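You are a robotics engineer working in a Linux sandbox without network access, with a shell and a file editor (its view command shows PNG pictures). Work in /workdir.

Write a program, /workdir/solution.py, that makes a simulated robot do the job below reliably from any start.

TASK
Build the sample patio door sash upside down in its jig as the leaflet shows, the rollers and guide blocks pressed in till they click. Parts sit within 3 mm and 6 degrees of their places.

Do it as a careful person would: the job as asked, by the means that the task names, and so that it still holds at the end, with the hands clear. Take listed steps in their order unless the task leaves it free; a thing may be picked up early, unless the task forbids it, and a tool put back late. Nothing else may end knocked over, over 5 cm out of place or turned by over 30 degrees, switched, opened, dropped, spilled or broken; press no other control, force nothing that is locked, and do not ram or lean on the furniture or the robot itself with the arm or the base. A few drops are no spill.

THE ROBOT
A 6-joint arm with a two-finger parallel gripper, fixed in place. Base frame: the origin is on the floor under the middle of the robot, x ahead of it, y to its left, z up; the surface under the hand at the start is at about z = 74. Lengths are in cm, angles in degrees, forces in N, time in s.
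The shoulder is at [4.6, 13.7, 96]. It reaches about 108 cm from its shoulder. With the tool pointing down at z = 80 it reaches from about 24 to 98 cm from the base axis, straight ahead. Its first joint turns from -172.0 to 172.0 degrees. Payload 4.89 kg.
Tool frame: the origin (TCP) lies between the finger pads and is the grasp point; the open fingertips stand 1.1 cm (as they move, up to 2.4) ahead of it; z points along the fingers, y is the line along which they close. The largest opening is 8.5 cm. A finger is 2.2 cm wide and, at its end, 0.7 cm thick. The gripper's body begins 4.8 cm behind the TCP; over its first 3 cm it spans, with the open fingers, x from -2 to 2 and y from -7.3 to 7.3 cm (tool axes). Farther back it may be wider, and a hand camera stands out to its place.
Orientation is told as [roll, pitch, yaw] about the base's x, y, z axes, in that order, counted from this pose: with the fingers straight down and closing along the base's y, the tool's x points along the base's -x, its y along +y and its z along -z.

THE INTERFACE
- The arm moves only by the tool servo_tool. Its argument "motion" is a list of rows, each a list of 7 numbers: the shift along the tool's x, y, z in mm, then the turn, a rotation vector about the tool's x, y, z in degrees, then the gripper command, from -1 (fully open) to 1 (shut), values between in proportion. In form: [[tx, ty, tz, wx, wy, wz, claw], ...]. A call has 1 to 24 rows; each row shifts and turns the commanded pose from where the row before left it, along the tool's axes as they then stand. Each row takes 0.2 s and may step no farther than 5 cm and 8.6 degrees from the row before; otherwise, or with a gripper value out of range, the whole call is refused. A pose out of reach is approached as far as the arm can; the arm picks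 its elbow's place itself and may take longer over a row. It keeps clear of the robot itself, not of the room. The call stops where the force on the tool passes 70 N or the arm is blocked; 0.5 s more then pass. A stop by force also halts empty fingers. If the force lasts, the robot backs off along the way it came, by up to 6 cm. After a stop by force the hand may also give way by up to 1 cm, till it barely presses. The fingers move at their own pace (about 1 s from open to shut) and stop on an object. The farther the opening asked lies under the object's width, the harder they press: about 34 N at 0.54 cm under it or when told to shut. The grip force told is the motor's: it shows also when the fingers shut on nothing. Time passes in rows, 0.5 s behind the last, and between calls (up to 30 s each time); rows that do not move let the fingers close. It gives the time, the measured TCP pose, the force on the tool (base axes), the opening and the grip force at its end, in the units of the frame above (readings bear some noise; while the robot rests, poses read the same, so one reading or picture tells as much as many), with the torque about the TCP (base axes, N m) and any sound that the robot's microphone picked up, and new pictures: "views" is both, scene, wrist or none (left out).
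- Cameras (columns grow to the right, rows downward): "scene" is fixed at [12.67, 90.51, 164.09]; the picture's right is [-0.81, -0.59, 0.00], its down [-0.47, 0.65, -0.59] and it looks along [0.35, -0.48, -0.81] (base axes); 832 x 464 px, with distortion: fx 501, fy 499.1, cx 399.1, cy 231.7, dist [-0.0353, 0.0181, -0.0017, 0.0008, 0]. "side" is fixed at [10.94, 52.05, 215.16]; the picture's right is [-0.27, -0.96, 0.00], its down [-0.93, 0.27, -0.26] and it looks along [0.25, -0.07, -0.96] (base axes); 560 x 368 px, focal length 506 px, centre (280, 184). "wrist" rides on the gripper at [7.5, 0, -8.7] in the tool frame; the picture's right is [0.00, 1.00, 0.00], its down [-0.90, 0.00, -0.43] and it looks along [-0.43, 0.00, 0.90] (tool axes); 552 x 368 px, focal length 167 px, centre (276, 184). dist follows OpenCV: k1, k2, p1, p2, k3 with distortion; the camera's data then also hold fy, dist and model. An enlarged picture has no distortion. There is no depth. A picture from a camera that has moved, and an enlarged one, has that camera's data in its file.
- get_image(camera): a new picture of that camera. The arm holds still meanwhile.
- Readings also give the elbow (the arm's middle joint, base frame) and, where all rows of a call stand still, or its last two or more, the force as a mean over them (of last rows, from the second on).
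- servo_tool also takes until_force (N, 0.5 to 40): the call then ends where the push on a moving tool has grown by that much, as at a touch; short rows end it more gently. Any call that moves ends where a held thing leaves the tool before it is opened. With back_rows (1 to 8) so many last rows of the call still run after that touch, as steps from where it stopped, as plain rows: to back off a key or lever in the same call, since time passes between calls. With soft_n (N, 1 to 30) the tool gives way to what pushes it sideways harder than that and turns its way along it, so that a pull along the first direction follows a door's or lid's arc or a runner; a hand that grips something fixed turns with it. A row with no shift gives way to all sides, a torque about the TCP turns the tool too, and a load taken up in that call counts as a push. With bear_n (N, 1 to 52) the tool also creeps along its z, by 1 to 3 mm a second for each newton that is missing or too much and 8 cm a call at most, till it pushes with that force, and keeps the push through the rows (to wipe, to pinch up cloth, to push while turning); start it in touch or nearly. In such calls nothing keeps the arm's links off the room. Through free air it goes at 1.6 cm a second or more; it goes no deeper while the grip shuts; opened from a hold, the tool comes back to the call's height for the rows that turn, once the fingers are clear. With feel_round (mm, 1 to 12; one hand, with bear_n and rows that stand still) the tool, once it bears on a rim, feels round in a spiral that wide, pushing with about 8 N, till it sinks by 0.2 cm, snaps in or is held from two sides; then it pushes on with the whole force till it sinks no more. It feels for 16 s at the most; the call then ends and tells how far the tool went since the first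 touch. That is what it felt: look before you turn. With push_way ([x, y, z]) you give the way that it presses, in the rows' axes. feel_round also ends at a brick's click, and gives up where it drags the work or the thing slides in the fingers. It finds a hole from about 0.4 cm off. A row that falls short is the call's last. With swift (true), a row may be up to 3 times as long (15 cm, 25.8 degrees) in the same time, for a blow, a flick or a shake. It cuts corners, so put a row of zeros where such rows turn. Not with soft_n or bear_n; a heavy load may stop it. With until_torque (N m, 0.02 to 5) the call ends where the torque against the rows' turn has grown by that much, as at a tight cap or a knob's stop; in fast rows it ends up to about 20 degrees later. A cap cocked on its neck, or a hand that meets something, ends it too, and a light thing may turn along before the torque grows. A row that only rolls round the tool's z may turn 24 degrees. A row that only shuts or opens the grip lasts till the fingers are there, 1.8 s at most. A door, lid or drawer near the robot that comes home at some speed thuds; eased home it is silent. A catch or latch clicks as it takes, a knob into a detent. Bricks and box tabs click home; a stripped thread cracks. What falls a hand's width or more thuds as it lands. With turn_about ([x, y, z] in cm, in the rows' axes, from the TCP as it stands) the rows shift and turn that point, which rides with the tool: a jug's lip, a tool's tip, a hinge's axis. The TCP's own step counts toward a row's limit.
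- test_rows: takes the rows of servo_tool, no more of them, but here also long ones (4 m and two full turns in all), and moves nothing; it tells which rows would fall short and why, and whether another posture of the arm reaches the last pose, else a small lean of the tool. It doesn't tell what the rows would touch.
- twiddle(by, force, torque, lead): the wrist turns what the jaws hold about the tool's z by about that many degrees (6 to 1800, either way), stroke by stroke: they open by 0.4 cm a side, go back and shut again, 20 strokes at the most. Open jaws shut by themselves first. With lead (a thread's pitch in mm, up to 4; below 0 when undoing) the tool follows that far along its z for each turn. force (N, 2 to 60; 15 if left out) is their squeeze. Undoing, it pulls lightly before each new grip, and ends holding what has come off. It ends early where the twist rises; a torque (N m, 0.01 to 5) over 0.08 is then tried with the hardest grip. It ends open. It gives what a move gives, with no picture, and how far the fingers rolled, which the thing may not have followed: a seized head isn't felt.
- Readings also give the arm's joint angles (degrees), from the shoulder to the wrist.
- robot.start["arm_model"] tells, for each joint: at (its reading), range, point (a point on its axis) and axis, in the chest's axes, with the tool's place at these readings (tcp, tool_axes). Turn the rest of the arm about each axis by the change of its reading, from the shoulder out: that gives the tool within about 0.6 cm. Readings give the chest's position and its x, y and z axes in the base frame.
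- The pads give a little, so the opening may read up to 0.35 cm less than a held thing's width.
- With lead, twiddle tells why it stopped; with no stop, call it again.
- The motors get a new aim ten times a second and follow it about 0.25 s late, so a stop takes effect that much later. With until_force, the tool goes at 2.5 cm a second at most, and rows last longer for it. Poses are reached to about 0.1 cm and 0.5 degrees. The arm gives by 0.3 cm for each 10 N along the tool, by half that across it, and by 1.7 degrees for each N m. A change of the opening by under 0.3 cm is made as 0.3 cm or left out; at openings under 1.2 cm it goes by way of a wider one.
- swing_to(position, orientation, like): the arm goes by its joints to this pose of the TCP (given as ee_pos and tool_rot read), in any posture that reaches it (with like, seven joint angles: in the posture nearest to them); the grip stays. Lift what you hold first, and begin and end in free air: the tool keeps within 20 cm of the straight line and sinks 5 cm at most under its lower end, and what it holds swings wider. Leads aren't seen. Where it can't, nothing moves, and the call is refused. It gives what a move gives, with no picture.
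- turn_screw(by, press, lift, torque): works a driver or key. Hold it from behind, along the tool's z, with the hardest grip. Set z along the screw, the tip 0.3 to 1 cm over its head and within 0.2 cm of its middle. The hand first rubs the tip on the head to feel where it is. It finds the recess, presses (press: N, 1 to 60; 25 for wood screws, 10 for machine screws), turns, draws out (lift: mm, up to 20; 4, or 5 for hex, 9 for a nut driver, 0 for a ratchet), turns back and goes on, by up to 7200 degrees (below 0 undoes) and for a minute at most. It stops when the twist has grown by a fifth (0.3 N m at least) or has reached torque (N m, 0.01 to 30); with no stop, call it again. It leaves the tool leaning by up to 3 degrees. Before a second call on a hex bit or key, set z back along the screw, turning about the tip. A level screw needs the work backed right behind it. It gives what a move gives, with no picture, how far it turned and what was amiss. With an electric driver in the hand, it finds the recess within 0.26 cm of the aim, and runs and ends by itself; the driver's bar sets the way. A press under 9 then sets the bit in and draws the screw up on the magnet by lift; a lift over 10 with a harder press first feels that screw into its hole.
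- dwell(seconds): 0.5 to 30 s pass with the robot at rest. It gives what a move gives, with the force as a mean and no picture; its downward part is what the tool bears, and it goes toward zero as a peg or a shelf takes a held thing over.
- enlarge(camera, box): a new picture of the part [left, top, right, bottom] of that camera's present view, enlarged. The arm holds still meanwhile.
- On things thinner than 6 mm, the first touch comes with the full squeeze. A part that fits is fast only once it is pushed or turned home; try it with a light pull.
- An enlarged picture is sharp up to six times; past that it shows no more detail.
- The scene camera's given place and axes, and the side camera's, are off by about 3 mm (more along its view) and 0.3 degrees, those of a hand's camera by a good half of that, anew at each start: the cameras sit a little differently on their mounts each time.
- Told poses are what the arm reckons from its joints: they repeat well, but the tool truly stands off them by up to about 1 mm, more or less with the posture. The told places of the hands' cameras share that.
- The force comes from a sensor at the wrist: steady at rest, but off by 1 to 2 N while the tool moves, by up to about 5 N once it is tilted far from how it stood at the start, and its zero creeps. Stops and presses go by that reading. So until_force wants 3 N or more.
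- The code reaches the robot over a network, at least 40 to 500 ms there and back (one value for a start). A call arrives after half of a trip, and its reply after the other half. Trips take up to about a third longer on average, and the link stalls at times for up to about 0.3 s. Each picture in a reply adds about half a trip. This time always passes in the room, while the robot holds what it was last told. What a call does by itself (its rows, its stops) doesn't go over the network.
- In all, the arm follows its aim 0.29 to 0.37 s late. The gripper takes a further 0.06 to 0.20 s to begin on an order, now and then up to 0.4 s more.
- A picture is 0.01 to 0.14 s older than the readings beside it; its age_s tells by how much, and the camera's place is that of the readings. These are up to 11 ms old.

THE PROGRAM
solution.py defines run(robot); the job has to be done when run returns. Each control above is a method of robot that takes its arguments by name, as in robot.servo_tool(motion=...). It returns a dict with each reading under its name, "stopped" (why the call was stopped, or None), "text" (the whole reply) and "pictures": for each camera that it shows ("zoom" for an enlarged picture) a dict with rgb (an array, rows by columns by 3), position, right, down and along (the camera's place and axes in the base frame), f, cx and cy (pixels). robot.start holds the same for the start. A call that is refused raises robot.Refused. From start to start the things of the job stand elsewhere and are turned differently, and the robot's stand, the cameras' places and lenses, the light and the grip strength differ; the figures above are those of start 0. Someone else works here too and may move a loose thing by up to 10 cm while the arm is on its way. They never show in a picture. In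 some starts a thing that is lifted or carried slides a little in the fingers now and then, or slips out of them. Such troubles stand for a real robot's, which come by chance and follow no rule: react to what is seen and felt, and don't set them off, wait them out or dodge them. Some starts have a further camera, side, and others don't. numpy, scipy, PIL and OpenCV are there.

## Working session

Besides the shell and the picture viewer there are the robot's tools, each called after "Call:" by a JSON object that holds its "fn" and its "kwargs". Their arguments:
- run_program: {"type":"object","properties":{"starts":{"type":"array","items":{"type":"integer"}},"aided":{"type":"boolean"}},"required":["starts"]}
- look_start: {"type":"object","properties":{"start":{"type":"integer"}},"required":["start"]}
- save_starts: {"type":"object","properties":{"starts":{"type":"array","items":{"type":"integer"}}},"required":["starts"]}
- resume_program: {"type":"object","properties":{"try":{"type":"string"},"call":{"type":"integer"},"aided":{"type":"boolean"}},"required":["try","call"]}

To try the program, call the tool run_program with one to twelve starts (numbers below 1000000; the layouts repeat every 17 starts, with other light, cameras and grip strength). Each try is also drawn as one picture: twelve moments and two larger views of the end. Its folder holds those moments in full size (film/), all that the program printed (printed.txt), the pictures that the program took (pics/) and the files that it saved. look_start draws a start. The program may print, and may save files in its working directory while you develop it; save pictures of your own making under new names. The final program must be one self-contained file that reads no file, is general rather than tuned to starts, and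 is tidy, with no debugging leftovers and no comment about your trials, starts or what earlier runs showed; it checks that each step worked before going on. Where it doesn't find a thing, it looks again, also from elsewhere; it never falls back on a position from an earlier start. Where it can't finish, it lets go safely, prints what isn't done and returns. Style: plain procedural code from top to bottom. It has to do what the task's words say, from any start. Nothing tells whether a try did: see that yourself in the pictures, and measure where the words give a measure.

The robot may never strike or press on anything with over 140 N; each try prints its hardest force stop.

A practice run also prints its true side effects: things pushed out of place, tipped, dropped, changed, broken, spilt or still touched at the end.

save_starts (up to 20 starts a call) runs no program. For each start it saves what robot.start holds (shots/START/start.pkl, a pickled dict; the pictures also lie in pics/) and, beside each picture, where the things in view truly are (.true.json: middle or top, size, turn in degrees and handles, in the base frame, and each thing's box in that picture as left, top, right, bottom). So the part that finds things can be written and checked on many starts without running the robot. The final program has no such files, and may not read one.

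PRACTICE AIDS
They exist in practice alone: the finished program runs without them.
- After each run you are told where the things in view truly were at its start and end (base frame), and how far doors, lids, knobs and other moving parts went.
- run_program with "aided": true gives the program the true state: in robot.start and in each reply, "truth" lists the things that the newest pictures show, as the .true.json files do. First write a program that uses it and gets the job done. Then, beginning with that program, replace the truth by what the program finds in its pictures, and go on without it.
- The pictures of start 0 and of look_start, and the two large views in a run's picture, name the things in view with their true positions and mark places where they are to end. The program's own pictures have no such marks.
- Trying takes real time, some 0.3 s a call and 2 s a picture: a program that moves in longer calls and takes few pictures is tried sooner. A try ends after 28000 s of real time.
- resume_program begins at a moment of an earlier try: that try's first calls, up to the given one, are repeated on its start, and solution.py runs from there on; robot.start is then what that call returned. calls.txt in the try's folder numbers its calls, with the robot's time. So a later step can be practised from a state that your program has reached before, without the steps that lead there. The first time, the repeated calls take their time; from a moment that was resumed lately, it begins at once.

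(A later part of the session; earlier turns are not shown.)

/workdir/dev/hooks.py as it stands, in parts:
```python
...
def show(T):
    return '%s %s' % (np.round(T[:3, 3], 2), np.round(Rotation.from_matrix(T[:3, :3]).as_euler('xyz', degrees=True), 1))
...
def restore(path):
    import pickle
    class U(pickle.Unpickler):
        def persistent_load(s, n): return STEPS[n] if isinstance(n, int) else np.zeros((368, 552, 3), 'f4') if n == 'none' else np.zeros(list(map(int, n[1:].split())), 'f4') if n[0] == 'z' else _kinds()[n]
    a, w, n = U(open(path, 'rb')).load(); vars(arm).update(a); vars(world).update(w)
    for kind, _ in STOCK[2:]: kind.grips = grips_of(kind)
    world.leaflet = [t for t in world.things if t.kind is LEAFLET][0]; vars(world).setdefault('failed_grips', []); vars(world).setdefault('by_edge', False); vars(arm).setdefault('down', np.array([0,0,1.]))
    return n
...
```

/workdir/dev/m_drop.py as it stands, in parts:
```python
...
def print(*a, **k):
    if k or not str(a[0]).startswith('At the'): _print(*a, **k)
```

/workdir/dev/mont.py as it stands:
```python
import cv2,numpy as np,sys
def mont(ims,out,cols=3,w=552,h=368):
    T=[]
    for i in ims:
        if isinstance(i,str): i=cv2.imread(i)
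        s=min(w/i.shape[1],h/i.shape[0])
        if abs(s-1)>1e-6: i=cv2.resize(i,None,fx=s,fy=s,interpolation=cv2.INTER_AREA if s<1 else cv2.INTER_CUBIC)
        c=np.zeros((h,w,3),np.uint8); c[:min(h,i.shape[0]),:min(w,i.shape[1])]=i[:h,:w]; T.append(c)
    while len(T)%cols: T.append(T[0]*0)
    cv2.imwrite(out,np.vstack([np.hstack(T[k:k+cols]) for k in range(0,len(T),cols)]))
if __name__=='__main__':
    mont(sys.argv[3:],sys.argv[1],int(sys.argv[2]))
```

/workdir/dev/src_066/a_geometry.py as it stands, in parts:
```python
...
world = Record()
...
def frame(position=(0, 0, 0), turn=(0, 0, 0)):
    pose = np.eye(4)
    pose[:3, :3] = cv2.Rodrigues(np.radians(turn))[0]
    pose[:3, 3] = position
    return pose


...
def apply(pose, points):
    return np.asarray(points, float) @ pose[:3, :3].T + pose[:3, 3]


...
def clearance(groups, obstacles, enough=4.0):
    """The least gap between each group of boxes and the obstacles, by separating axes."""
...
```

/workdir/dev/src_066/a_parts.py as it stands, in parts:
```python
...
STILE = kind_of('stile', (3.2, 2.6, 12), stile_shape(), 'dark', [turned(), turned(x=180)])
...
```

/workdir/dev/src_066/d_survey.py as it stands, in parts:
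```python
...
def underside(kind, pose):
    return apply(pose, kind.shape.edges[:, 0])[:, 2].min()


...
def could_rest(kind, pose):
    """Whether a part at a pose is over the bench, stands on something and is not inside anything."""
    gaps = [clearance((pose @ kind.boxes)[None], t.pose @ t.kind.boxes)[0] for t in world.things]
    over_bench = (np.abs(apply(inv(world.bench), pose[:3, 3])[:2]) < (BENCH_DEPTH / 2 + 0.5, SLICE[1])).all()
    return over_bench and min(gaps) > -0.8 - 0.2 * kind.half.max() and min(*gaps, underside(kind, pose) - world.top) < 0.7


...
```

```bash
cd /workdir; sed -n 1,300p src/f_task.py
```

```text
# ---------------------------------------------------------------- the steps of the leaflet

def step_of(name, kind, place, bases, depth, yaw=0):
    """place is the part's middle in the jig, bases what it goes into or onto, and depth how far."""
    return Record(name=name, kind=kind, place=frame(place, (0, 0, yaw)), bases=bases, depth=depth, clicks=kind in (ROLLER, GUIDE))


STEPS = [
    step_of('head rail', HEAD_RAIL, (0, 0, 2.4), ['jig'], 1.65),
    step_of('first lower peg', PEG, (-SOCKET, 0, 3.9), ['head rail'], 2.6),
    step_of('second lower peg', PEG, (SOCKET, 0, 3.9), ['head rail'], 2.6),
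    step_of('first stile', STILE, (-SOCKET, 0, 10), ['head rail'], 2.4),
    step_of('second stile', STILE, (SOCKET, 0, 10), ['head rail'], 2.4, 180),
    step_of('pane', PANE, (0, 0, 9.9), ['first stile', 'second stile'], 12.8),
    step_of('first upper peg', PEG, (-SOCKET, 0, 15.9), ['first stile'], 2.6),
    step_of('second upper peg', PEG, (SOCKET, 0, 15.9), ['second stile'], 2.6),
    step_of('roller rail', ROLLER_RAIL, (0, 0, 18.2), ['first stile', 'second stile'], 2.4),
    step_of('first roller', ROLLER, (-ROLLER_POCKET, 0, 19.9), ['roller rail'], 2.35),
    step_of('second roller', ROLLER, (ROLLER_POCKET, 0, 19.9), ['roller rail'], 2.35),
    step_of('first guide block', GUIDE, (-SOCKET, 0, 20.3), ['roller rail'], 1.2),
    step_of('second guide block', GUIDE, (SOCKET, 0, 20.3), ['roller rail'], 1.2),
    step_of('dust seal', SEAL, (0, 0, 20.4), ['roller rail'], 1.2),
]
FITTINGS = {step.name: step for step in STEPS if step.bases == ['roller rail']}
HOVER = 2.0


def goal_of(step):
    """Where a part belongs, going by where the things that take it really stand."""
    bases = [world.built[name] for name in step.bases]
    if len(bases) == 1:
        return bases[0].pose @ inv(bases[0].place) @ step.place
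    ends = np.array([base.pose[:3, 3] for base in bases])
    yaw = np.degrees(np.arctan2(*(ends[1] - ends[0])[1::-1]))
    return frame(ends.mean(0) + [0, 0, step.place[2, 3] - bases[0].place[2, 3]], (0, 0, yaw))


def goals_of(step):
    """The goal in all its equal turns; a small part may also be let go when it is short of its seat."""
    shorts = np.arange(0, step.depth - 0.55, 0.3) if step.name in FITTINGS else [0]
    return [Record(pose=raised(goal_of(step), short) @ turn, turn=turn, short=short,
                   rise=step.depth - short + HOVER, cost=1.5 * short, final=True)
            for turn in step.kind.alike for short in shorts]


# ---------------------------------------------------------------- taking and putting down

def close_ups(thing):
    """Pictures of a part near the fingers, taken at rest. They also tell where the tool is."""
    settle(arm.aim)
    if thing.kind is STILE:
        views = [photo(3, apply(thing.pose, (0, 0, z))) for z in (-5, 5)]
    else:
        views = [photo(3, thing.pose[:3, 3] - [0, 0, 1]) if thing.kind.half[0] < 3 else photo()]
    arm.aim = views[-1].tool
    return views


def identify(thing):
    """Takes a close look at a loose part. Tells whether it lies as was thought."""
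    views = close_ups(thing)
    fits = [fit_pose(thing, pose, views, FLAT, (0.5, 0.3, 0.15)) for pose in flips(thing.kind, thing.pose, 0.7)]
    fit = max(fits, key=lambda fit: fit.evidence * (1.15 if fit is fits[0] else 1))
    note('look', thing.kind.name, show(fit.pose), np.array([f.evidence for f in fits]).round(), float(fit.quality), fit.count, 'shift', np.array(apart(fit.pose, thing.pose)), versus(thing, fit.pose))  #DEV
    if fit.quality < (0.45 if thing.kind.half.max() > 3 else 0.38) or fit.count < 10:
        world.things = others(thing)
        raise Trouble(f'the {thing.kind.name} is not where it was')
    as_thought = fit is fits[0] and (apart(fit.pose, thing.pose) < (0.6, 8)).all()
    thing.pose = fit.pose
    return as_thought


def pick(plan):
    """Takes a part and lifts it. Does not where a close look calls for another plan."""
    thing = plan.thing
    set_opening(plan.width + plan.play)
    travel(standoff(thing.kind, thing.pose, thing.pose @ plan.tool, plan.width))
    if not (thing.kind is PANE and world.by_edge or identify(thing)):
        return False
    tool = thing.pose @ plan.tool
    above = standoff(thing.kind, thing.pose, tool, plan.width)
    arrived = settle(above) and move(tool, step=0.5, until_force=8)
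    if arrived:
        set_opening(0)
    widest = max(plan.width, 2 * extent(inv(plan.tool) @ thing.kind.bulk)[1])
    if not (arrived and plan.width - 0.35 - 1.6 * (plan.skew > 0) < arm.opening < widest + 0.35):
        world.failed_grips.append(tool)
        set_opening(plan.width + plan.play)
        move(above)
        raise Trouble(f'the fingers did not get {"hold of" if arrived else "through to"} the {thing.kind.name}')
    arm.hold = arm.grip = inv(plan.tool)
    arm.load, arm.contact, arm.down, arm.snapped = thing, apply(arm.grip, plan.contact), -tool[2, :3], False
    if not move(raised(arm.aim, lift_of(thing)), step=0.75):
        raise Trouble(f'the {thing.kind.name} did not come up')
    return True


def face_view(pane):
    """A picture of the held pane from the fixed camera, in a list, since the hand's camera sees it edge on."""
    base = min((t for t in world.things if t.kind in (JIG, HOLDER)), key=lambda t: apart(t.pose, pane.pose)[0])
    view = scene_photo((pane.pose + base.pose)[:3, 3] / 2 + [0, 0, 2], 38)
    return [view] if calibrate_scene(view, [t for t in others(pane) if apart(t.pose, base.pose)[0] < 16]) else []


def fit_held(views, wide=False):
    """Fits the held part to pictures. It may have slid between the pads, and where it fits badly or wide is set, turned.

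    A guide block or the seal shows too little of itself to tell more than its shift to the side.
    """
    load, pivot = arm.load, arm.aim @ frame(arm.contact)
    small = load.kind in (GUIDE, SEAL)

    def fit_from(x, z, angle):
        freedom = (0.05, 0.01, 0, 0, 0, 0) if small else (0.2, 0.04, 0.15, 0.1, 2 if angle else 0.4, 0.3)
        pose = pivot @ frame((x, 0, z), (0, angle, 0)) @ inv(pivot) @ load.pose
        return fit_pose(load, pose, views, freedom, (0.4, 0.25, 0.12, 0.08, 0.05)[small:], pivot)

    near = list(itertools.product((-0.5, 0, 0.5), [0] if small else (0, 0.4, 0.9)))
    far = [length * arm.down[::2] for length in np.arange(0.9, 1.5 + 2 * (fingertip(arm.opening) - arm.contact[2]), 0.4)]
    fit = fit_from(0, 0, 0)
    for shifts, angles, gain, enough in ((near, [0], 0.06, 0.68 + wide), (far, [0], 0.1, 0.45 + wide),
                                         (near + far, (-12, -5, 5, 12), 0.06, 0.5), (near, range(-90, 91, 6), 0.15, 0)):
        slid = max((fit_from(*shift, angle) for shift in shifts for angle in angles), key=lambda fit: fit.quality * (fit.count > 12))
        note('  alt', float(fit.quality), float(slid.quality), np.array(apart(fit.pose, slid.pose)), versus(load, slid.pose))  #DEV
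        fit = slid if slid.quality > fit.quality + gain else fit
        if small or fit.quality > enough:
            break
    change = inv(pivot) @ fit.pose @ inv(load.pose) @ pivot  #DEV
    note('hold', load.kind.name, change[:3, 3], turn_of(change), float(fit.quality), fit.count, versus(load, fit.pose), 'prior', versus(load, load.pose)[:26])  #DEV
    return fit


def measure_hold(wide=False, sag=0):
    """Finds how the part lies in the fingers now, if it hangs lower by sag. Gives the pictures from the hand's camera."""
    load = arm.load
    load.pose = arm.aim @ arm.hold
    views = close_ups(load)
    faces = face_view(load) if load.kind is PANE else []
    if faces or load.kind is not PANE:
        load.pose = raised(arm.aim @ arm.grip, -sag)
        load.pose = fit_held(views + faces, wide).pose
    arm.hold = inv(arm.aim) @ load.pose
    return views


def release(play=1.2):
    """Opens the fingers, lifts them off whatever they touch and draws them back from the part."""
    thing, width = arm.load, arm.opening
    thing.pose, arm.load = arm.aim @ arm.hold, None
    set_opening(width + play)
    move(raised(arm.aim, 0.6), raised(arm.aim, 0.6), standoff(thing.kind, thing.pose, raised(arm.aim, 0.6), width), step=1)


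def put_down(rest, square=True):
    """Sets the held part on the bench. It is measured first if it is held square."""
    thing = arm.load
    travel(raised(rest.pose, rest.rise) @ inv(arm.hold))
    if square:
        measure_hold()
    seat = rest.pose @ inv(arm.hold)
    settle(raised(seat, rest.rise - 0.9))
    move(raised(seat, -0.4), step=0.2, until_force=4)
    release(1.2 if square else 2)
    thing.pose = rest.pose
    if may_lean(thing):
        withdraw()
        examine(thing)
    else:
        identify(thing)


# ---------------------------------------------------------------- fitting a part

TRIALS = [(0, 0, 0), (0, 0, 0), (0.15, 0, 0), (-0.15, 0, 0), (0, 0.15, 0), (0, -0.15, 0), (0, 0, 1), (0, 0, -1),
          (0.15, 0.15, 0), (-0.15, -0.15, 0), (0.15, -0.15, 0), (-0.15, 0.15, 0)]


def height_over(pose):
    return arm.reply['ee_pos'][2] - pose[2, 3]


def line_up(step, turn, trial, views):
    """Measures what takes the held part, and brings that over its place. Gives the tool's pose at the seat."""
    for base in (world.built[name] for name in step.bases):
        fit = fit_pose(base, base.pose, views, (0.03, 0.03, 0, 0, 0, 0.1), (0.25, 0.12, 0.08))
        note('base', base.kind.name, (fit.pose - base.pose)[:3, 3], apart(fit.pose, base.pose)[1], float(fit.quality), fit.count, versus(base, fit.pose))  #DEV
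        if fit.quality > 0.4 and camera_of(views[0])[2, 2] < -0.5:
            base.pose = fit.pose
    seat = goal_of(step) @ frame((*trial[:2], 0), (0, 0, trial[2])) @ turn @ inv(arm.hold)
    if not usable([raised(seat, step.depth - 0.6)], hand_boxes(arm.opening), obstacles(), 0)[0]:
        raise Trouble(f'the {step.name} has slid too far in the fingers')
    move(raised(seat, step.depth + 1.5))
    settle(raised(seat, step.depth + 0.8))
    return seat


def enter(step, seat):
    """Lowers the held part into the mouth of its place. Tells whether it went in."""
    move(raised(seat, step.depth - 0.6), step=0.125, until_force=5)
    note('ENTRY', step.name, step.depth - height_over(seat))  #DEV
    if step.kind is not PANE or height_over(seat) > step.depth - 0.35:
        return height_over(seat) < step.depth - 0.35
    # A pane that catches by a corner turns between the pads, and the wrist feels little of it.
    free_force = arm.reply['ft_force'][2]
    move(raised(seat, step.depth - 1.8), step=0.25, until_force=5)
    arm.load.pose = arm.aim @ arm.hold
    faces = face_view(arm.load)
    if not faces and arm.reply['ft_force'][2] > free_force + 2.5:
        raise Trouble('the pane catches where it cannot be seen')
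    return not faces or apart(fit_held(faces, wide=True).pose, arm.load.pose)[1] < 3


def insert(step, goal):
    """Leads the held part into its place and lets go of it."""
    travel(raised(goal.pose, goal.rise) @ inv(arm.hold))
    sag = 0
    for count, trial in enumerate(TRIALS):
        seat = line_up(step, goal.turn, trial, measure_hold(count % 2, sag))
        if enter(step, seat):
            move(raised(seat, goal.short or -0.2), step=0.5 if step.depth > 5 else 0.25, until_force=10)
            note('MISS', height_over(seat), 'short', goal.short)  #DEV
            if height_over(seat) < max(min(1.2, step.depth - 0.7), goal.short + 0.25):
                release()
                return
        if step.kind in (GUIDE, SEAL):
            sag = np.clip(sag + height_over(seat) - step.depth, 0, 0.8)
        move(raised(seat, step.depth + 1.5), step=0.75)
    raise Trouble(f'the {step.name} would not go in')


def shut_fingers():
    """Shuts the empty fingers, to push with them."""
    set_opening(0)
    if arm.opening > 0.3:
        set_opening(arm.opening + 2)
        raise Trouble('something is between the fingers')


def hand_over(spot, yaws):
    """The tool with its shut fingertips on a spot on top of the sash, in the yaw and lean that are easiest to get to."""
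    axis = unit(np.cross(spot[:3, 3] - arm.shoulder, [0, 0, 1]))
    leans = np.repeat([0, 5, 10, 15], len(yaws))
    tools = np.array([frame(turn=axis * lean) @ spot @ turned(z=yaw) @ POINTING_DOWN for lean, yaw in zip(leans, itertools.cycle(yaws))])
    for tool in tools:
        corners = np.c_[rectangle(1.1, 0.7), np.zeros(4)] @ tool[:3, :3].T
        touching = corners[corners[:, 2] < corners[:, 2].min() + 0.04].mean(0)
        tool[:3, 3] = spot[:3, 3] - fingertip(0) * tool[:3, 2] - touching * [0.7, 0.7, 1]
    swing = np.abs(joints_for(tools)[0] - joints_for(arm.aim)[0]).max(1)
    good = joints_for(tools)[1] & usable(raised(tools, 3.5), hand_boxes(0), obstacles(), 0.3)
    return tools[(swing + 40 * leans + 2000 * ~good).argmin()]


def press(step, thing):
    """Pushes a part home with the shut fingertips, and feels whether it is at its seat."""
    rail = step.kind in (HEAD_RAIL, ROLLER_RAIL)
    shut_fingers()
    for x in (-8.6, 8.6) if rail else (0,):
        top = hand_over(goal_of(step) @ frame((x, 0, step.kind.half[2])), (90, -90) if rail else (0, 180))
        above = raised(top, max(thing.pose[2, 3] - goal_of(step)[2, 3], 0) + 2)
        travel(above)
        settle(above)
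        move(raised(top, -0.6), step=0.2, until_force=7)
        note('PRESS', step.name, 7, height_over(top), show(top))  #DEV
        for force in (20, 32, 40) if step.clicks and -0.4 < height_over(top) < 0.5 else ():
            if not arm.snapped:
                move(raised(top, -2), step=0.15, until_force=force)
                note('PRESS', step.name, force, height_over(top), arm.snapped)  #DEV
        height = height_over(top)
        move(raised(top, max(height, 0) + 2.5))
    if not -0.3 < height < 0.22:
        raise Trouble(f'the {step.name} is not at its seat')
    thing.pose = goal_of(step)


def slide(pane, shift):
    """Bears on the middle of a lying pane with the shut fingertips, slides it along and looks where it has got to."""
    top = hand_over(frame(pane.pose[:3, 3] + [0, 0, PANE.half[1]]), (0, 90, 180, 270))
    shut_fingers()
    travel(raised(top, 3.5))
    move(raised(top, -1), step=0.2, until_force=4)
    strokes = int(norm(shift) / 11) + 1
    for _ in range(strokes):
        send(line(arm.aim, frame(shift / strokes) @ arm.aim, 0.5), dict(bear_n=6, until_force=20))
        arm.aim = arm.told
    move(raised(arm.aim, 1), raised(arm.aim, 12))
    pane.pose = frame(shift) @ settled(PANE, pane.pose)
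    pane.pose = fit_pose(pane, pane.pose, close_ups(pane), FLAT, (2, 1, 0.5)).pose
    identify(pane)


def count_as_built(step, thing):
    """Counts a step as done. A fitting that gave no click is looked at from the side."""
    thing.built, thing.place, world.built[step.name] = True, step.place, thing
    world.things = others(thing) + [thing]
    if step.name in FITTINGS and not (step.clicks and arm.snapped):
        check_fittings()
```

```bash
cd /workdir; sed -n 300,600p src/f_task.py
```

```text
def side_views(spot):
    """Two pictures of a spot on the sash from the robot's side, which show how high things stand."""
    views = [look_from(spot + world.bench[:3, :3] @ [-18, side, 12], spot, 0) for side in (-9, 9)]
    return [view for view in views if view]


def fit_in_place(step, thing, views, heights):
    """Fits a part at some heights over its seat, by the edges that an empty place would not show as well."""
    goal = goal_of(step)
    mouth = goal @ box((-13, 13), (-2, 2), (-20, min(step.depth, 2.6) + 0.25 - step.kind.half[2]))
    fit = max((fit_pose(thing, raised(goal, height), views, (0.05, 0.05, 0.1, 0.5, 0.5, 0.5), (0.3, 0.2, 0.12), masks=[mouth])
               for height in heights), key=lambda fit: fit.evidence)
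    note('in place?', step.name, (fit.pose - goal)[:3, 3], turn_of(inv(goal) @ fit.pose), float(fit.quality), fit.count, versus(thing, fit.pose))  #DEV
    return fit


def check_fittings():
    """Looks whether the sash stands upright with all that was put into its roller rail at its seat."""
    top = apply(world.built['roller rail'].pose, (0, 0, ROLLER_RAIL.half[2]))
    views = side_views(top)
    if right_sash(views):
        views = side_views(top)
    for name in [name for name in FITTINGS if name in world.built]:
        thing = world.built[name]
        fit = fit_in_place(FITTINGS[name], thing, views, [0])
        if views and (fit.quality < 0.45 or fit.pose[2, 3] > thing.pose[2, 3] + 0.25):
            world.things = others(world.built.pop(name))
            raise Trouble(f'the {name} is not at its seat')


def finish(step, thing):
    """Sees that a part is in its place, presses it home where that is needed, and counts it as built."""
    thing.pose = goal_of(step)
    views = close_ups(thing)
    fit = max((fit_pose(thing, raised(thing.pose, height), views, (0.05, 0.05, 0.2, 0.5, 0.5, 0.5), (0.3, 0.2, 0.12, 0.08))
               for height in (0, 0.5, 1)), key=lambda fit: fit.quality)
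    note('placed', step.name, (fit.pose - thing.pose)[:3, 3], turn_of(inv(thing.pose) @ fit.pose), float(fit.quality), fit.count, versus(thing, fit.pose))  #DEV
    if step.clicks or fit.quality < 0.5 or not same_pose(step.kind, fit.pose, thing.pose, 0.25, 2 if step.kind.half[0] < 3 else 1):
        thing.pose = fit.pose
        press(step, thing)
    else:
        thing.pose = fit_pose(thing, thing.pose, views, (0.05, 0.05, 0, 0, 0, 0.5), (0.3, 0.12, 0.08)).pose
    count_as_built(step, thing)


def shifting_plan(thing):
    """The best way to bring a part to where it can be taken better, or None. A part is lifted twice at most for that."""
    if thing.kind is PANE:
        return min(sliding_plans(thing), key=lambda plan: plan.cost, default=None) if world.by_edge else None
    plan = first_with_a_way(shifting_plans(thing)) if thing.shifts < 2 else None
    thing.shifts += plan is not None
    return plan


def plan_for(step):
    """The best next grip for a step. Of several parts it prefers the one that the sash will hem in most."""
    loose = [thing for thing in loose_parts() if thing.kind is step.kind]
    if not loose:
        raise Trouble(f'no {step.kind.name} was found')
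    later = [cost_later(thing.kind, thing.pose) * (len(loose) > 1) for thing in loose]
    plans = []
    for planner in (direct_plans, regrip_plans):
        for thing, hemmed in zip(loose, later):
            for plan in planner(thing, goals_of(step)):
                plan.cost += max(later) - hemmed
                plans.append(plan)
        best = first_with_a_way(plans)
        if best and best.cost < HOPELESS:
            break
    parts = loose_parts()
    gaps = clearance(np.array([t.pose @ t.kind.bulk[None] for t in parts]), np.array([t.pose @ t.kind.bulk for t in loose]), 8)
    for k in np.argsort(gaps)[:(gaps < 8).sum()]:
        best = best or shifting_plan(parts[k])
    if best is None:
        raise Trouble(f'there is no way to take the {step.name}')
    return best


def plan_for_room():
    """A plan to shift a part that could not be taken from where it is once the sash stands, or None."""
    for thing in loose_parts():
        if thing.kind is not STILE and cost_later(thing.kind, thing.pose) == HOPELESS:
            plan = shifting_plan(thing)
            if plan:
                return plan
    return None


def work_on(step):
    """Moves a part on by one grip: to its place, or to where it can be taken better."""
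    world.keep_out = keep_out_around(world.bench)
    world.by_edge = step.kind is PANE and any(thing.kind is PANE and abs(thing.pose[2, 1]) > 0.1 for thing in world.things)
    plan = (step.name == 'first stile' and plan_for_room()) or plan_for(step)
    if plan.slide is not None:
        note('SLIDE', show(plan.thing.pose), plan.slide, float(plan.cost))  #DEV
        return slide(plan.thing, plan.slide)
    note('STEP', step.name, plan.thing.kind.name, float(plan.cost), 'pick', show(plan.thing.pose @ plan.tool), 'place', show(plan.goal.pose @ plan.tool), plan.width, plan.skew, plan.goal.final)  #DEV
    if not pick(plan):
        return
    if plan.goal.final:
        insert(step, plan.goal)
        finish(step, plan.thing)
    else:
        put_down(plan.goal, square=not plan.skew)


# ---------------------------------------------------------------- recovering

SURVEY_SHIFTS = (0, 4, -4)


def search_all(views):
    for kinds in ([HOLDER], [HEAD_RAIL, ROLLER_RAIL, PANE, STILE], [PEG, ROLLER, GUIDE, SEAL]):
        search(kinds, views)
    find_fallen(views)


def survey(shift):
    """Looks over the bench, forgets the loose things that have gone and finds those that are missing."""
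    views = survey_views(shift)
    if right_sash(views):
        raise Trouble('the sash had tipped')
    for thing in world.things:
        if not thing.built and thing.kind is not LEAFLET:
            fit = fit_pose(thing, thing.pose, views, FLAT, (0.3, 0.2))
            thing.pose, thing.quality = fit.pose, fit.quality
            if fit.quality < .6: note('   refit', thing.kind.name, float(fit.quality), versus(thing, fit.pose))  #DEV
    world.things = [t for t in world.things if t.built or t.kind is LEAFLET or t.quality > 0.5]
    search_all(views)
    note('survey: missing', [k.name for k, _ in STOCK if missing(k)], [(t.kind.name, versus(t, t.pose)) for t in world.things if off(t)])  #DEV


def right_sash(views):
    """Pushes the sash upright with the fingers if it has tipped against the side of the jig. Tells whether it had."""
    top = world.built.get('roller rail') or world.built.get('pane')
    if top is None:
        return False
    foot = world.jig.pose @ frame((0, 0, 0.8))
    fits = [fit_pose(top, foot @ turned(x=lean) @ inv(foot) @ top.pose, views, (0, 0.1, 0.1, 3, 0, 0), (0.8, 0.4, 0.2), foot)
            for lean in (0, -5, 5, -10, 10)]
    leaning = max(fits, key=lambda fit: fit.evidence).pose
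    note('lean', apart(leaning, top.pose), np.array([f.evidence for f in fits]), versus(top, leaning))  #DEV
    if apart(leaning, top.pose)[1] < 2.5:
        return False
    grip = frame((0, 0, top.kind.half[2]))
    upright = raised(hand_over(top.pose @ grip, (0, 180)), -2.8)
    between = frame(0.6 * ((leaning - top.pose) @ grip)[:3, 3] * [1, 1, 0]) @ upright
    set_opening(FULL_OPENING)
    travel(raised(between, 7))
    if move(between, upright, step=0.5, until_force=10):
        for opening in np.linspace(7, 2 * top.kind.half[1] + 0.4, 5):
            set_opening(opening)
        set_opening(5)
    move(raised(arm.aim, 7))
    return True


def look_in_place(step):
    """Looks whether a part that is not on the bench has got into its place, and if so finishes the step."""
    thing = part_of(step.kind, goal_of(step))
    views = side_views(apply(thing.pose, (0, 0, step.kind.half[2])))
    fit = fit_in_place(step, thing, views, np.arange(0, min(step.depth, 2.4), 0.4))
    if fit.quality > 0.45:
        thing.pose, arm.snapped = fit.pose, False
        press(step, thing)
        count_as_built(step, thing)


def lay_aside():
    """Puts the held part on the bench, whichever way it can be put down with the grip that it has."""
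    thing = arm.load
    move(raised(arm.aim, 3), step=1, until_force=12)
    measure_hold(wide=True)
    for rest in sorted(resting_places(thing), key=lambda rest: rest.cost + (rest.pose @ inv(arm.hold))[2, 2] * 10):
        tool = rest.pose @ inv(arm.hold)
        if (usable([tool], hand_boxes(arm.opening + 1.2), obstacles(), 0.05)[0]
                and route(arm.aim, raised(tool, rest.rise), carried_boxes(), obstacles())):
            return put_down(rest)
    raise Trouble(f'there is no place to put the {thing.kind.name} down')


def lower_and_release():
    move(raised(arm.aim, world.top - lowest(arm.aim @ carried_boxes())), step=0.5, until_force=4)
    release()


def withdraw():
    """Raises the empty hand above all that is on the bench."""
    rise = max(world.top + 24 - arm.aim[2, 3], 4)
    inward = unit((arm.shoulder - arm.aim[:3, 3]) * [1, 1, 0])
    for shift in ([0, 0, rise], inward * 8 + [0, 0, rise], inward * 16 + [0, 0, rise], [0, 0, 4]):
        if joints_for(frame(shift) @ arm.aim)[1][0] and route(arm.aim, frame(shift) @ arm.aim, carried_boxes(), obstacles()):
            return travel(frame(shift) @ arm.aim)


def recover(step, count):
    if arm.load and count > 4:
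        lower_and_release()
    if arm.load:
        lay_aside()
    withdraw()
    survey(SURVEY_SHIFTS[count % 3])
    if missing(step.kind):
        look_in_place(step)


# ---------------------------------------------------------------- the job

def look_around():
    """Finds the bench, the leaflet, the jig and the parts."""
    world.bench = find_bench(world.whole_view)
    unknown = [box((9, 24), (-5, 42), (0, 15)), box((13, 24), (-5, 42), (0, 31)), box((-24, 24), (-42, 42), (0, 15))]
    world.keep_out = np.concatenate([keep_out_around(world.bench), world.bench @ np.array(unknown)])
    for shift in SURVEY_SHIFTS:
        views = survey_views(shift)
        world.things = find_leaflet(views)
        if world.things:
            search([JIG], views)
        if not missing(JIG):
            break
    else:
        raise Trouble('the leaflet and the jig were not found')
    world.leaflet, world.jig = world.things
    world.built['jig'] = world.jig
    world.jig.built, world.jig.place = True, np.eye(4)
    middle = world.jig.pose[:3, 3]
    calibrate(views + [view for view in (look_from(middle + [0, 0, 28], middle, yaw) for yaw in (-100, -15, 70, 155)) if view])
    world.top = world.bench[2, 3] = world.jig.pose[2, 3]
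    world.bench = refine_bench(views)
    world.keep_out = keep_out_around(world.bench)
    search_all(views)
    world.upset = any(missing(kind) for kind, _ in STOCK)


def steps_left():
    return [step for step in STEPS if step.name not in world.built]


def build():
    """Does the steps in their order. After a trouble it looks over the bench again."""
    turns, troubles = collections.Counter(), collections.Counter()
    while steps_left():
        step = steps_left()[0]
        turns[step.name] += 1
        if turns[step.name] > 30 or troubles[step.name] > 7:
            raise Trouble(f'the {step.name} could not be brought to its place')
        try:
            if world.upset:
                recover(step, troubles[step.name] - 1)
                world.upset = False
            else:
                work_on(step)
        except (Trouble, robot.Refused) as trouble:
            print(f'At the {step.name}: {trouble}.')
            note('TROUBLE', trouble)  #DEV
            troubles[step.name] += 1
            world.upset = True
        dump(step.name + ' built' * (step.name in world.built) + ' upset' * world.upset)  #DEV


def stand_down():
    """Lets go of what is held, on the bench if that can be done, and takes the hand away."""
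    for action in (lay_aside, lower_and_release, withdraw):
        try:
            if arm.load or action is withdraw:
                action()
        except (Trouble, robot.Refused) as trouble:
            print('While clearing away:', trouble)


def run(the_robot):
    global robot
    robot = the_robot
    robot = Counted(the_robot)  #DEV
    vars(arm).update(reply=robot.start, claw=-1.0, opening=FULL_OPENING, load=None, snapped=False,
                     mount_error=np.eye(4), shoulder=np.array([6.0, 0, 96]))
    arm.whole_view = view_of(robot.start['pictures']['wrist'], True)
    arm.aim = arm.whole_view.tool
    vars(world).update(top=74.0, scene_error=np.eye(4), things=[], built={}, failed_grips=[], upset=False, by_edge=False)
    world.whole_view = view_of(robot.start['pictures']['scene'], False)
    for kind, _ in STOCK[2:]:
        kind.grips = grips_of(kind)
    try:
        look_around()
        build()
    except (Trouble, robot.Refused) as trouble:
        print('Stopped:', trouble)
    stand_down()
    print('Not done: ' + ', '.join(step.name for step in steps_left()) if steps_left() else 'The sash is built.')
```

```bash
cd /workdir; cat dev/last.sh; cat dev/m_one.py; cat dev/m_res.py; cat dev/hooks.py; ls runs/067_start13 | head -40; N=40 W=230 dev/last.sh runs/067_start13
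```

```text
#!/bin/bash
# the log from the last drop before a FAILED line on
for d in "$@"; do echo "== $d"; python3 - $d <<'P'
import sys,re,os
L=[l.rstrip() for l in open(sys.argv[1]+'/o.txt')]
N=int(os.environ.get('N',14)); W=int(os.environ.get('W',150))
for f in [i for i,l in enumerate(L) if 'FAILED' in l]:
    s=max(i for i in range(f) if 'DROP' in L[i] or 'left the tool' in L[i])
    out=[];seen=set()
    for l in L[s:f+1]:
        if re.search('DROP|STEP|SLIDE|TROUBLE|locate .* [1-6] \[|look |FAILED|DUMP|place\?',l):
            l=re.sub(r' +',' ',re.sub(r'^\[\d+\] *','',l)); key=l[:28] if 'DUMP' not in l else l
            if 'DUMP' in l:
                if out: out[-1]+=' @'+l.split()[1] if '@' not in out[-1] else ''
            elif key not in seen: seen.add(key); out.append(l[:W])
    print('\n'.join(out[:N])); print('  ..')
P
done
RESUME=['/workdir/runs/%s/s_%03d.pkl'%a for a in (('059_start2',594),('054_start128',339))]
def body():
    world.bench[0,3]=world.jig.pose[0,3]+3.03; world.keep_out = keep_out_around(world.bench)
    n=len(world.built)
    global steps_left
    old=steps_left
    steps_left=lambda: old() if len(world.built)==n else []
    build()
def run(the_robot):
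    import glob, pickle
    here = np.array(the_robot.start['ee_pos'])
    for path in RESUME:
        resume(the_robot, path)
        if norm(arm.aim[:3, 3] - here) < 0.5: break
    else: raise SystemExit('no dump fits')
    if not hasattr(world, 'whole_view'):
        world.whole_view = view_of(robot.get_image(camera='scene')['pictures']['scene'], False)
    try:
        body()
    except (Trouble, robot.Refused) as trouble:
        print('Stopped:', trouble)
    stand_down()
    print('left', [step.name for step in STEPS if step.name not in world.built])


import time as _time, warnings; warnings.filterwarnings("ignore", "Gimbal")
np.set_printoptions(precision=2, suppress=True, linewidth=200)
_log = Record(f=None, t0=_time.process_time())
def note(*a):
    if _log.f is None: _log.f = open('o.txt', 'w', buffering=1)
    print('[%.0f]' % (_time.process_time() - _log.t0), *[('%.2f' % v if isinstance(v, float) else v) for v in a], file=_log.f)
def brief(r):
    ex = [l for l in r['text'].split('\n') if l.split(':')[0] not in ('time','ee_pos','tool_rot','ft_force','torque','gripper_width','gripper_force','joint angles','elbow','chest position','chest axes','mean force',"joints allow a turn about the tool's z of") and not l.startswith('stopped')]
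    return 't%s %s %s F%s w%s %s %s' % (r['time'], r['ee_pos'], r['tool_rot'], r['ft_force'], r['gripper_width'], (r['stopped'] or '')[:90], ' '.join(ex) + (' KEYS %s' % [(k, r[k]) for k in r if k not in ('text','pictures','truth') and 'snap' in str(r[k])] if 'snap' in r['text'] else ''))
def show(T):
    return '%s %s' % (np.round(T[:3, 3], 2), np.round(Rotation.from_matrix(T[:3, :3]).as_euler('xyz', degrees=True), 1))
def keep(name, obj):
    import pickle; pickle.dump(obj, open(name + '.pkl', 'wb'))
_TN={'head rail':'head rail','corner peg':'corner peg','stile':'sash stile','pane':'acrylic pane','roller rail':'roller rail','dust seal':'dust seal','roller':'sash roller','guide block':'guide block','pane holder':'pane holder'}
def versus(thing, pose):
    c = [t for t in (getattr(world, 'truth', None) or []) if t['name'] == _TN.get(thing.kind.name)]
    if not c: return ''
    t = min(c, key=lambda t: norm(t['centre'] - pose[:3, 3]))
    return 'ERR %s yaw %.1f/%s tilt %.1f/%s' % (np.round(pose[:3, 3] - t['centre'], 2), np.degrees(np.arctan2(pose[1, 0], pose[0, 0])), t['yaw'], np.degrees(np.arccos(min(1, abs(pose[2, 2])))), t['tilt'])
class Counted:
    def __init__(s, r, n=0): s.r = r; s.n = n; s.start = r.start; s.Refused = r.Refused
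    def __getattr__(s, k):
        f = getattr(s.r, k)
        def g(**a):
            s.n += 1; out = f(**a)
            if isinstance(out, dict) and out.get('truth'): world.truth = out['truth']
            return out
        return g
def _kinds(): return {k.name: k for k in (HEAD_RAIL, ROLLER_RAIL, PEG, STILE, PANE, ROLLER, GUIDE, SEAL, JIG, HOLDER, LEAFLET)}
def dump(tag):
    import pickle
    K = {id(k): n for n, k in _kinds().items()}; K.update({id(s): i for i, s in enumerate(STEPS)})
    class P(pickle.Pickler):
        def persistent_id(s, o):
            if isinstance(o, Record) and id(o) in K: return K[id(o)]
            if isinstance(o, np.ndarray) and o.size > 50000: return 'z' + ' '.join(map(str, o.shape))
    P(open('s_%03d.pkl' % robot.n, 'wb')).dump((vars(arm), vars(world), robot.n)); note('DUMP', robot.n, tag)
def restore(path):
    import pickle
    class U(pickle.Unpickler):
        def persistent_load(s, n): return STEPS[n] if isinstance(n, int) else np.zeros((368, 552, 3), 'f4') if n == 'none' else np.zeros(list(map(int, n[1:].split())), 'f4') if n[0] == 'z' else _kinds()[n]
    a, w, n = U(open(path, 'rb')).load(); vars(arm).update(a); vars(world).update(w)
    for kind, _ in STOCK[2:]: kind.grips = grips_of(kind)
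    world.leaflet = [t for t in world.things if t.kind is LEAFLET][0]; vars(world).setdefault('failed_grips', []); vars(world).setdefault('by_edge', False); vars(arm).setdefault('down', np.array([0,0,1.]))
    return n
def off(t):
    c = [u for u in (getattr(world, 'truth', None) or []) if u['name'] == _TN.get(t.kind.name)]
    return c and t.kind is not HOLDER and 0.4 < min(norm(u['centre'] - t.pose[:3, 3]) for u in c) < 6
def resume(the_robot, path):
    global robot
    robot = Counted(the_robot, restore(path))
calls.txt
film
film.png
o.txt
pics
printed.txt
s_046.pkl
s_066.pkl
s_089.pkl
s_103.pkl
s_124.pkl
s_148.pkl
s_169.pkl
s_190.pkl
s_211.pkl
s_232.pkl
s_253.pkl
s_274.pkl
s_295.pkl
solution.py
== runs/067_start13
DROP stile [69.78 47.74 88.88] [ 180. 0. -104.7]
TROUBLE the stile slipped out of the fingers @103
in place? first stile [0.04 0.03 0.05] [ 0.09 -0.09 -0.12] 0.15 216 ERR [-7.39 -9.87 8.23] yaw 90.0/-88.0 tilt 0.1/95 @124
STEP first stile stile 2.04 pick [80.03 16.24 86.14] [180. -15. 93.7] place [68.47 37.91 90.14] [180. -15. -89.9] 2.60 0.00 True
look stile [80.01 16.63 79.99] [180. 0. -86.2] [ 78. 64. -16. -15.] 0.84 144 shift [0.08 0.09] ERR [ 0.01 0.03 -0.01] yaw -86.2/-86.0 tilt 0.0/0 @148
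TROUBLE no stile was found @148
in place? second stile [ 0.02 -0.02 1.61] [ 0.17 0.42 -0.1 ] 0.19 240 ERR [-7.41 9.88 9.8 ] yaw -90.0/-88.0 tilt 0.5/95 @169
in place? second stile [0.04 0.05 1.58] [-0.15 -0.02 -0.08] 0.19 240 ERR [-7.39 9.94 9.77] yaw -90.0/-88.0 tilt 0.2/95 @211
in place? second stile [0.02 0.07 1.6 ] [-0.06 -0.11 -0.06] 0.22 240 ERR [-7.41 9.96 9.79] yaw -90.0/-88.0 tilt 0.1/95 @232
in place? second stile [-0.01 -0. 1.2 ] [ 0.09 0.16 -0.03] 0.18 232 ERR [-7.44 9.9 9.39] yaw -90.0/-88.0 tilt 0.2/95 @295
FAILED second stile the second stile could not be brought to its place
  ..<stdin>:8: SyntaxWarning: invalid escape sequence '\['
```

```bash
cd /workdir; grep -n "locate\|survey: missing\|cand stile" runs/067_start13/o.txt | head -30 | cut -c1-220; cat dev/t20.py; cat > dev/t24.py <<'E'
import sys, numpy as np
exec(open('/workdir/dev/base2.py').read()) if False else None
E
cat dev/base2.py | head -20
```

```text
20:[19]    cand stile [80.01 16.58 79.99] [180.    0.  -86.3] 0.78 0.37 2
21:[19]    cand stile [74.7  51.51 79.99] [-180.     0.  -104.5] 0.75 0.32 1
144:[35]    locate stile 8 [75.93 47.49 75.88] [ 84.8   0.3 -88.2] cover 0.68 q 0.67 389 merit 0.00 ERR [ 0.03 -0.01  0.08] yaw -88.2/-88.0 tilt 84.8/95
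145:[37]    locate stile 8 [75.93 47.49 75.88] [-95.2   0.3 -88.2] cover 0.67 q 0.67 391 merit 0.00 ERR [ 0.03 -0.01  0.08] yaw -88.2/-88.0 tilt 84.8/95
146:[39]    locate stile 8 [73.24 73.27 80.25] [  2.4   0.3 -99. ] cover -0.02 q 0.37 355 merit 0.00 ERR [-2.66 25.77  4.45] yaw -99.0/-88.0 tilt 2.5/95
147:[39] survey: missing ['stile'] []
190:[47]    locate stile 8 [75.63 47.49 75.93] [-95.1   0.8 -88.4] cover 0.63 q 0.67 299 merit 0.00 ERR [-0.27 -0.01  0.13] yaw -88.4/-88.0 tilt 84.9/95
191:[49]    locate stile 8 [73.02 47.41 76.15] [ 85.1   0.9 -88.5] cover 0.62 q 0.54 402 merit 0.00 ERR [-2.88 -0.09  0.35] yaw -88.5/-88.0 tilt 85.1/95
192:[50]    locate stile 8 [73.14 72.96 80.68] [   5.6    7.3 -104.5] cover -0.03 q 0.38 364 merit 0.00 ERR [-2.76 25.46  4.88] yaw -104.5/-88.0 tilt 9.2/95
193:[50] survey: missing ['stile'] []
209:[57]    locate stile 8 [75.97 47.48 75.86] [-95.3   0.3 -88.3] cover 0.66 q 0.69 345 merit 0.00 ERR [ 0.07 -0.02  0.06] yaw -88.3/-88.0 tilt 84.7/95
210:[59]    locate stile 8 [75.97 47.48 75.86] [-95.3   0.3 -88.3] cover 0.66 q 0.69 345 merit 0.00 ERR [ 0.07 -0.02  0.06] yaw -88.3/-88.0 tilt 84.7/95
211:[61]    locate stile 8 [73.49 73.35 79.99] [180.    0.   85.7] cover -0.04 q 0.31 270 merit 0.00 ERR [-2.41 25.85  4.19] yaw 85.7/-88.0 tilt 0.0/95
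212:[61] survey: missing ['stile'] []
228:[67]    locate stile 8 [75.95 47.49 75.92] [-95.    0.3 -88.4] cover 0.62 q 0.67 314 merit 0.00 ERR [ 0.05 -0.01  0.12] yaw -88.4/-88.0 tilt 85.0/95
229:[69]    locate stile 8 [73.04 47.4  76.16] [ 85.3   0.5 -88.3] cover 0.60 q 0.54 404 merit 0.00 ERR [-2.86 -0.1   0.36] yaw -88.3/-88.0 tilt 85.3/95
230:[70]    locate stile 8 [72.58 72.67 79.99] [-180.     0.  -106.8] cover -0.02 q 0.37 450 merit 0.00 ERR [-3.32 25.17  4.19] yaw -106.8/-88.0 tilt 0.0/95
231:[70] survey: missing ['stile'] []
247:[77]    locate stile 8 [75.68 47.46 75.91] [-95.2   0.3 -88.3] cover 0.63 q 0.67 309 merit 0.00 ERR [-0.22 -0.04  0.11] yaw -88.3/-88.0 tilt 84.8/95
248:[79]    locate stile 8 [73.19 72.96 80.62] [   5.3    7.9 -106.3] cover -0.03 q 0.38 369 merit 0.00 ERR [-2.71 25.46  4.82] yaw -106.3/-88.0 tilt 9.5/95
249:[81]    locate stile 8 [72.31 47.36 76.21] [ 84.8   0.2 -88.4] cover 0.59 q 0.47 417 merit 0.00 ERR [-3.59 -0.14  0.41] yaw -88.4/-88.0 tilt 84.8/95
250:[81] survey: missing ['stile'] []
266:[88]    locate stile 8 [75.94 47.47 75.92] [ 84.9   0.5 -88.3] cover 0.65 q 0.67 345 merit 0.00 ERR [ 0.04 -0.03  0.12] yaw -88.3/-88.0 tilt 84.9/95
267:[90]    locate stile 8 [73.53 73.48 80.45] [  5.7   3.7 -97.7] cover -0.04 q 0.33 344 merit 0.00 ERR [-2.37 25.98  4.65] yaw -97.7/-88.0 tilt 6.7/95
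268:[92]    locate stile 8 [75.94 47.47 75.92] [-95.1   0.5 -88.3] cover 0.65 q 0.67 345 merit 0.00 ERR [ 0.04 -0.03  0.12] yaw -88.3/-88.0 tilt 84.9/95
269:[92] survey: missing ['stile'] []
285:[98]    locate stile 8 [75.96 47.5  75.89] [-95.    0.5 -88.3] cover 0.62 q 0.66 314 merit 0.00 ERR [0.06 0.   0.09] yaw -88.3/-88.0 tilt 85.0/95
286:[99]    locate stile 8 [72.98 72.73 79.99] [   0.     0.  -106.6] cover -0.02 q 0.38 426 merit 0.00 ERR [-2.92 25.23  4.19] yaw -106.6/-88.0 tilt 0.0/95
287:[101]    locate stile 8 [72.28 47.38 76.2 ] [ 85.3   0.3 -88.2] cover 0.59 q 0.46 410 merit 0.00 ERR [-3.62 -0.12  0.4 ] yaw -88.2/-88.0 tilt 85.3/95
288:[101] survey: missing ['stile'] []
from lib import *
restore('/workdir/runs/'+sys.argv[1])
kind=KINDS[sys.argv[2]]
step=[s for s in steps_left() if s.kind is kind][0]; print(step.name, 'jig',show(world.jig.pose))
thing=[t for t in loose_parts() if t.kind is step.kind][0]; print(show(thing.pose))
for grips in (thing.kind.grips, rough_grips(thing)):
    taking,plays=taking_costs(thing,grips)
    print('taking finite',np.isfinite(taking).sum(), 'of', len(taking))
    for k in np.argsort(taking)[:4]:
        if np.isfinite(taking[k]): print('  ',show(thing.pose@grips.tools[k]),grips.widths[k],taking[k].round(2))
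print('rests',len(resting_places(thing)),'direct',len(direct_plans(thing,goals_of(step))),'regrip', len(regrip_plans(thing,goals_of(step))),'shift', len(shifting_plans(thing)))
try:
    plan=plan_for(step); print(plan.thing.kind.name,plan.cost,'pick', show(plan.thing.pose @ plan.tool), 'place', show(plan.goal.pose @ plan.tool), 'part',show(plan.goal.pose), plan.width, plan.skew, plan.goal.final)
except Trouble as t: print(t)
import numpy as np, cv2, pickle
from scipy.spatial.transform import Rotation as Rot
np.set_printoptions(precision=2,suppress=True,linewidth=160)
inv=np.linalg.inv
R0=np.diag([-1.,1,-1])
def frame(pos=(0,0,0),rv=(0,0,0)):
    T=np.eye(4); T[:3,:3]=Rot.from_rotvec(rv,degrees=True).as_matrix(); T[:3,3]=pos; return T
def tool(p,rpy):
    T=np.eye(4); T[:3,:3]=Rot.from_euler('xyz',rpy,degrees=True).as_matrix()@R0; T[:3,3]=p; return T
def rpy_of(T): return Rot.from_matrix(T[:3,:3]@R0).as_euler('xyz',degrees=True)
_a=np.array([-0.4305,0,0.9026]); _a/=np.linalg.norm(_a)
M0=np.eye(4); M0[:3,:3]=np.array([[0,1,0],np.cross(_a,[0,1,0]),_a]).T; M0[:3,3]=[7.5,0,-8.75]
S={}
def meas(): return tool(S['r']['ee_pos'],S['r']['tool_rot'])
def init(robot,claw=-1):
    S.update(robot=robot,r=robot.start,claw=claw,out=open('o.txt','w',buffering=1)); S['aim']=meas()
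def log(*a): print(*a,file=S['out'])
def say(tag=''):
    r=S['r']; ex=[l for l in r['text'].split('\n') if l.split(':')[0] not in ('time','ee_pos','tool_rot','ft_force','torque','gripper_width','gripper_force','joint angles','elbow','chest position','chest axes','mean force',"joints allow a turn about the tool's z of") and not l.startswith('stopped in row')]
    log(tag,'t',r['time'],r['ee_pos'],r['tool_rot'],'F',r['ft_force'],'T',r['torque'],'w',r['gripper_width'],r['gripper_force'],(r['stopped'] or '')[:30],*ex)
```

```bash
cd /workdir/dev; cat lib.py; cat > t24.py <<'E'
from lib import *
restore('/workdir/runs/067_start13/s_124.pkl')
pose=frame([75.93,47.49,75.88]); pose[:3,:3]=Rotation.from_euler('xyz',[84.8,0.3,-88.2],degrees=True).as_matrix()
for t in world.things: print(t.kind.name, show(t.pose), clearance((pose @ STILE.boxes)[None], t.pose @ t.kind.boxes)[0].round(2))
print(underside(STILE,pose), apply(inv(world.bench), pose[:3,3]), could_rest(STILE,pose))
E
python3 t24.py
```

```text
import sys,glob,pickle,json,os
sys.path.insert(0,'/workdir/dev')
for _f in sorted(glob.glob('/workdir/src/*.py'))+['/workdir/dev/hooks.py']: exec(compile(open(_f).read(),_f,'exec'))
def note(*a): print(*[('%.2f' % v if isinstance(v, float) else v) for v in a])
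from mont import mont
arm.opening=8.52; arm.mount_error=np.eye(4); world.scene_error=np.eye(4); arm.shoulder=np.array([6,0,96.]); arm.load=None; world.top=74.
def load(f,on_hand=True,opening=8.52):
    p=json.load(open(f.replace('.png','.json'))); p['rgb']=cv2.imread(f)[...,::-1]; arm.opening=opening; return view_of(p,on_hand)
def start(s): return pickle.load(open(f'/workdir/shots/{s}/start.pkl','rb'))
def truth(s): return json.load(open(f'/workdir/shots/{s%17}/pics/000_scene.true.json'))['things']
def bgr(i): return np.ascontiguousarray(np.nan_to_num(i).clip(0,255).astype('u1')[...,::-1])
def zooms(d): return [load(f) for f in sorted(glob.glob(d+'/pics/*zoom.png')) if abs(json.load(open(f.replace('.png','.json')))['position'][2]-74)<62]
def drawbox(im,v,B,col=(0,0,255),k=1):
    C=np.array(list(itertools.product((-1,1),repeat=3)),float); uv=(project(v,apply(B,C))+.5)*k-.5
    for i in range(8):
        for j in range(i):
            if np.abs(C[i]-C[j]).sum()==2: cv2.line(im,tuple((uv[i]*16).astype(int)),tuple((uv[j]*16).astype(int)),col,1,cv2.LINE_AA,4)
def draw(v,items,k=2,crop=None,gain=1):
    im=cv2.resize(bgr(255*(v.image/255)**(1/gain)),None,fx=k,fy=k,interpolation=cv2.INTER_CUBIC); P=[]
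    for s,T in items:
        m=edge_profiles(v,camera_of(v),s,T,.1,[])
        if not m: continue
        for p,a in zip(m.pixels,m.across):
            t=a[::-1]*[1,-1]*1.2; P.append(p)
            cv2.line(im,*[tuple(np.round(((q+.5)*k-.5)*16).astype(int)) for q in (p-t,p+t)],(0,0,255),1,cv2.LINE_AA,4)
    if crop and P:
        lo=np.maximum((np.min(P,0)-crop)*k,0).astype(int); hi=((np.max(P,0)+crop)*k).astype(int); im=im[lo[1]:hi[1],lo[0]:hi[0]]
    return im
world.things=[]
STARTS=(17,1,2,3,5,6,9,11,12,13,32)
NAMES={'head rail':HEAD_RAIL,'corner peg':PEG,'sash stile':STILE,'acrylic pane':PANE,'roller rail':ROLLER_RAIL,'dust seal':SEAL,'sash roller':ROLLER,'guide block':GUIDE}
def true_things(s):
    out=[]
    for t in truth(s):
        if t['name'] in NAMES:
            k=NAMES[t['name']]; out.append(Record(kind=k,built=False,pose=frame(t['centre'],(0,0,t['yaw']))@(turned(x=90) if k is ROLLER else turned())))
    return out
KINDS={k.name:k for k in (HEAD_RAIL,ROLLER_RAIL,PEG,STILE,PANE,ROLLER,GUIDE,SEAL,JIG,HOLDER,LEAFLET)}
def load_world(s):
    w=pickle.load(open(glob.glob(f'/workdir/runs/01[67]_start{s}/w.pkl')[0],'rb'))
    world.things=[Record(kind=KINDS[n],pose=p,shifts=0,built=n=='jig',quality=q,merit=m) for n,p,q,m in w['things']]
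    world.bench=w['bench']; world.top=w['top']; arm.mount_error=w['mount']; arm.aim=w['aim']; arm.load=None; arm.opening=8.52
    world.jig=[t for t in world.things if t.kind is JIG][0]; world.jig.place=np.eye(4); world.built={'jig':world.jig}
    world.keep_out=keep_out_around(world.bench)
def fake_build(step,thing=None):
    thing=thing or [t for t in world.things if t.kind is step.kind and not t.built][0]
    thing.pose=goal_of(step); thing.place=step.place; thing.built=True; world.built[step.name]=thing
def all_grips():
    for kind,_ in STOCK[2:]: kind.grips=grips_of(kind)
leaflet [79.95 67.6  74.  ] [ 0.   0.  -1.8] -2.41
jig [68.48 47.48 73.99] [ 0.  0. 90.] 0.06
pane holder [73.59 79.5  73.99] [ 0.   0.  91.4] 4.0
pane [73.41 79.51 81.48] [-2.9  0.  91.1] 4.0
roller rail [55.81 41.35 76.19] [ 0.   0.  81.5] 4.0
stile [80.01 16.55 79.99] [180.    0.  -86.3] 4.0
guide block [66.1  30.38 75.09] [  0.    0.  114.4] 4.0
guide block [72.21 25.63 75.09] [ 0.   0.  34.8] 4.0
corner peg [67.02 70.16 76.49] [ 0.   0.  26.2] 4.0
roller [86.47 38.58 74.69] [ 90.    0.  109.8] 4.0
corner peg [59.36 77.8  76.49] [  0.    0.  119.4] 4.0
dust seal [61.13 24.16 75.19] [ 0.   0.  82.2] 4.0
roller [58.11 16.68 74.69] [-90.    0.    6.2] 4.0
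head rail [68.45 47.5  76.39] [ 0.   0.  90.1] 0.04
corner peg [68.46 37.54 77.89] [ 0.   0.  90.2] 4.0
corner peg [68.5  57.31 77.89] [ 0.   0.  90.1] 4.0
74.0332024594342 [4.39 0.49 1.89] False
```

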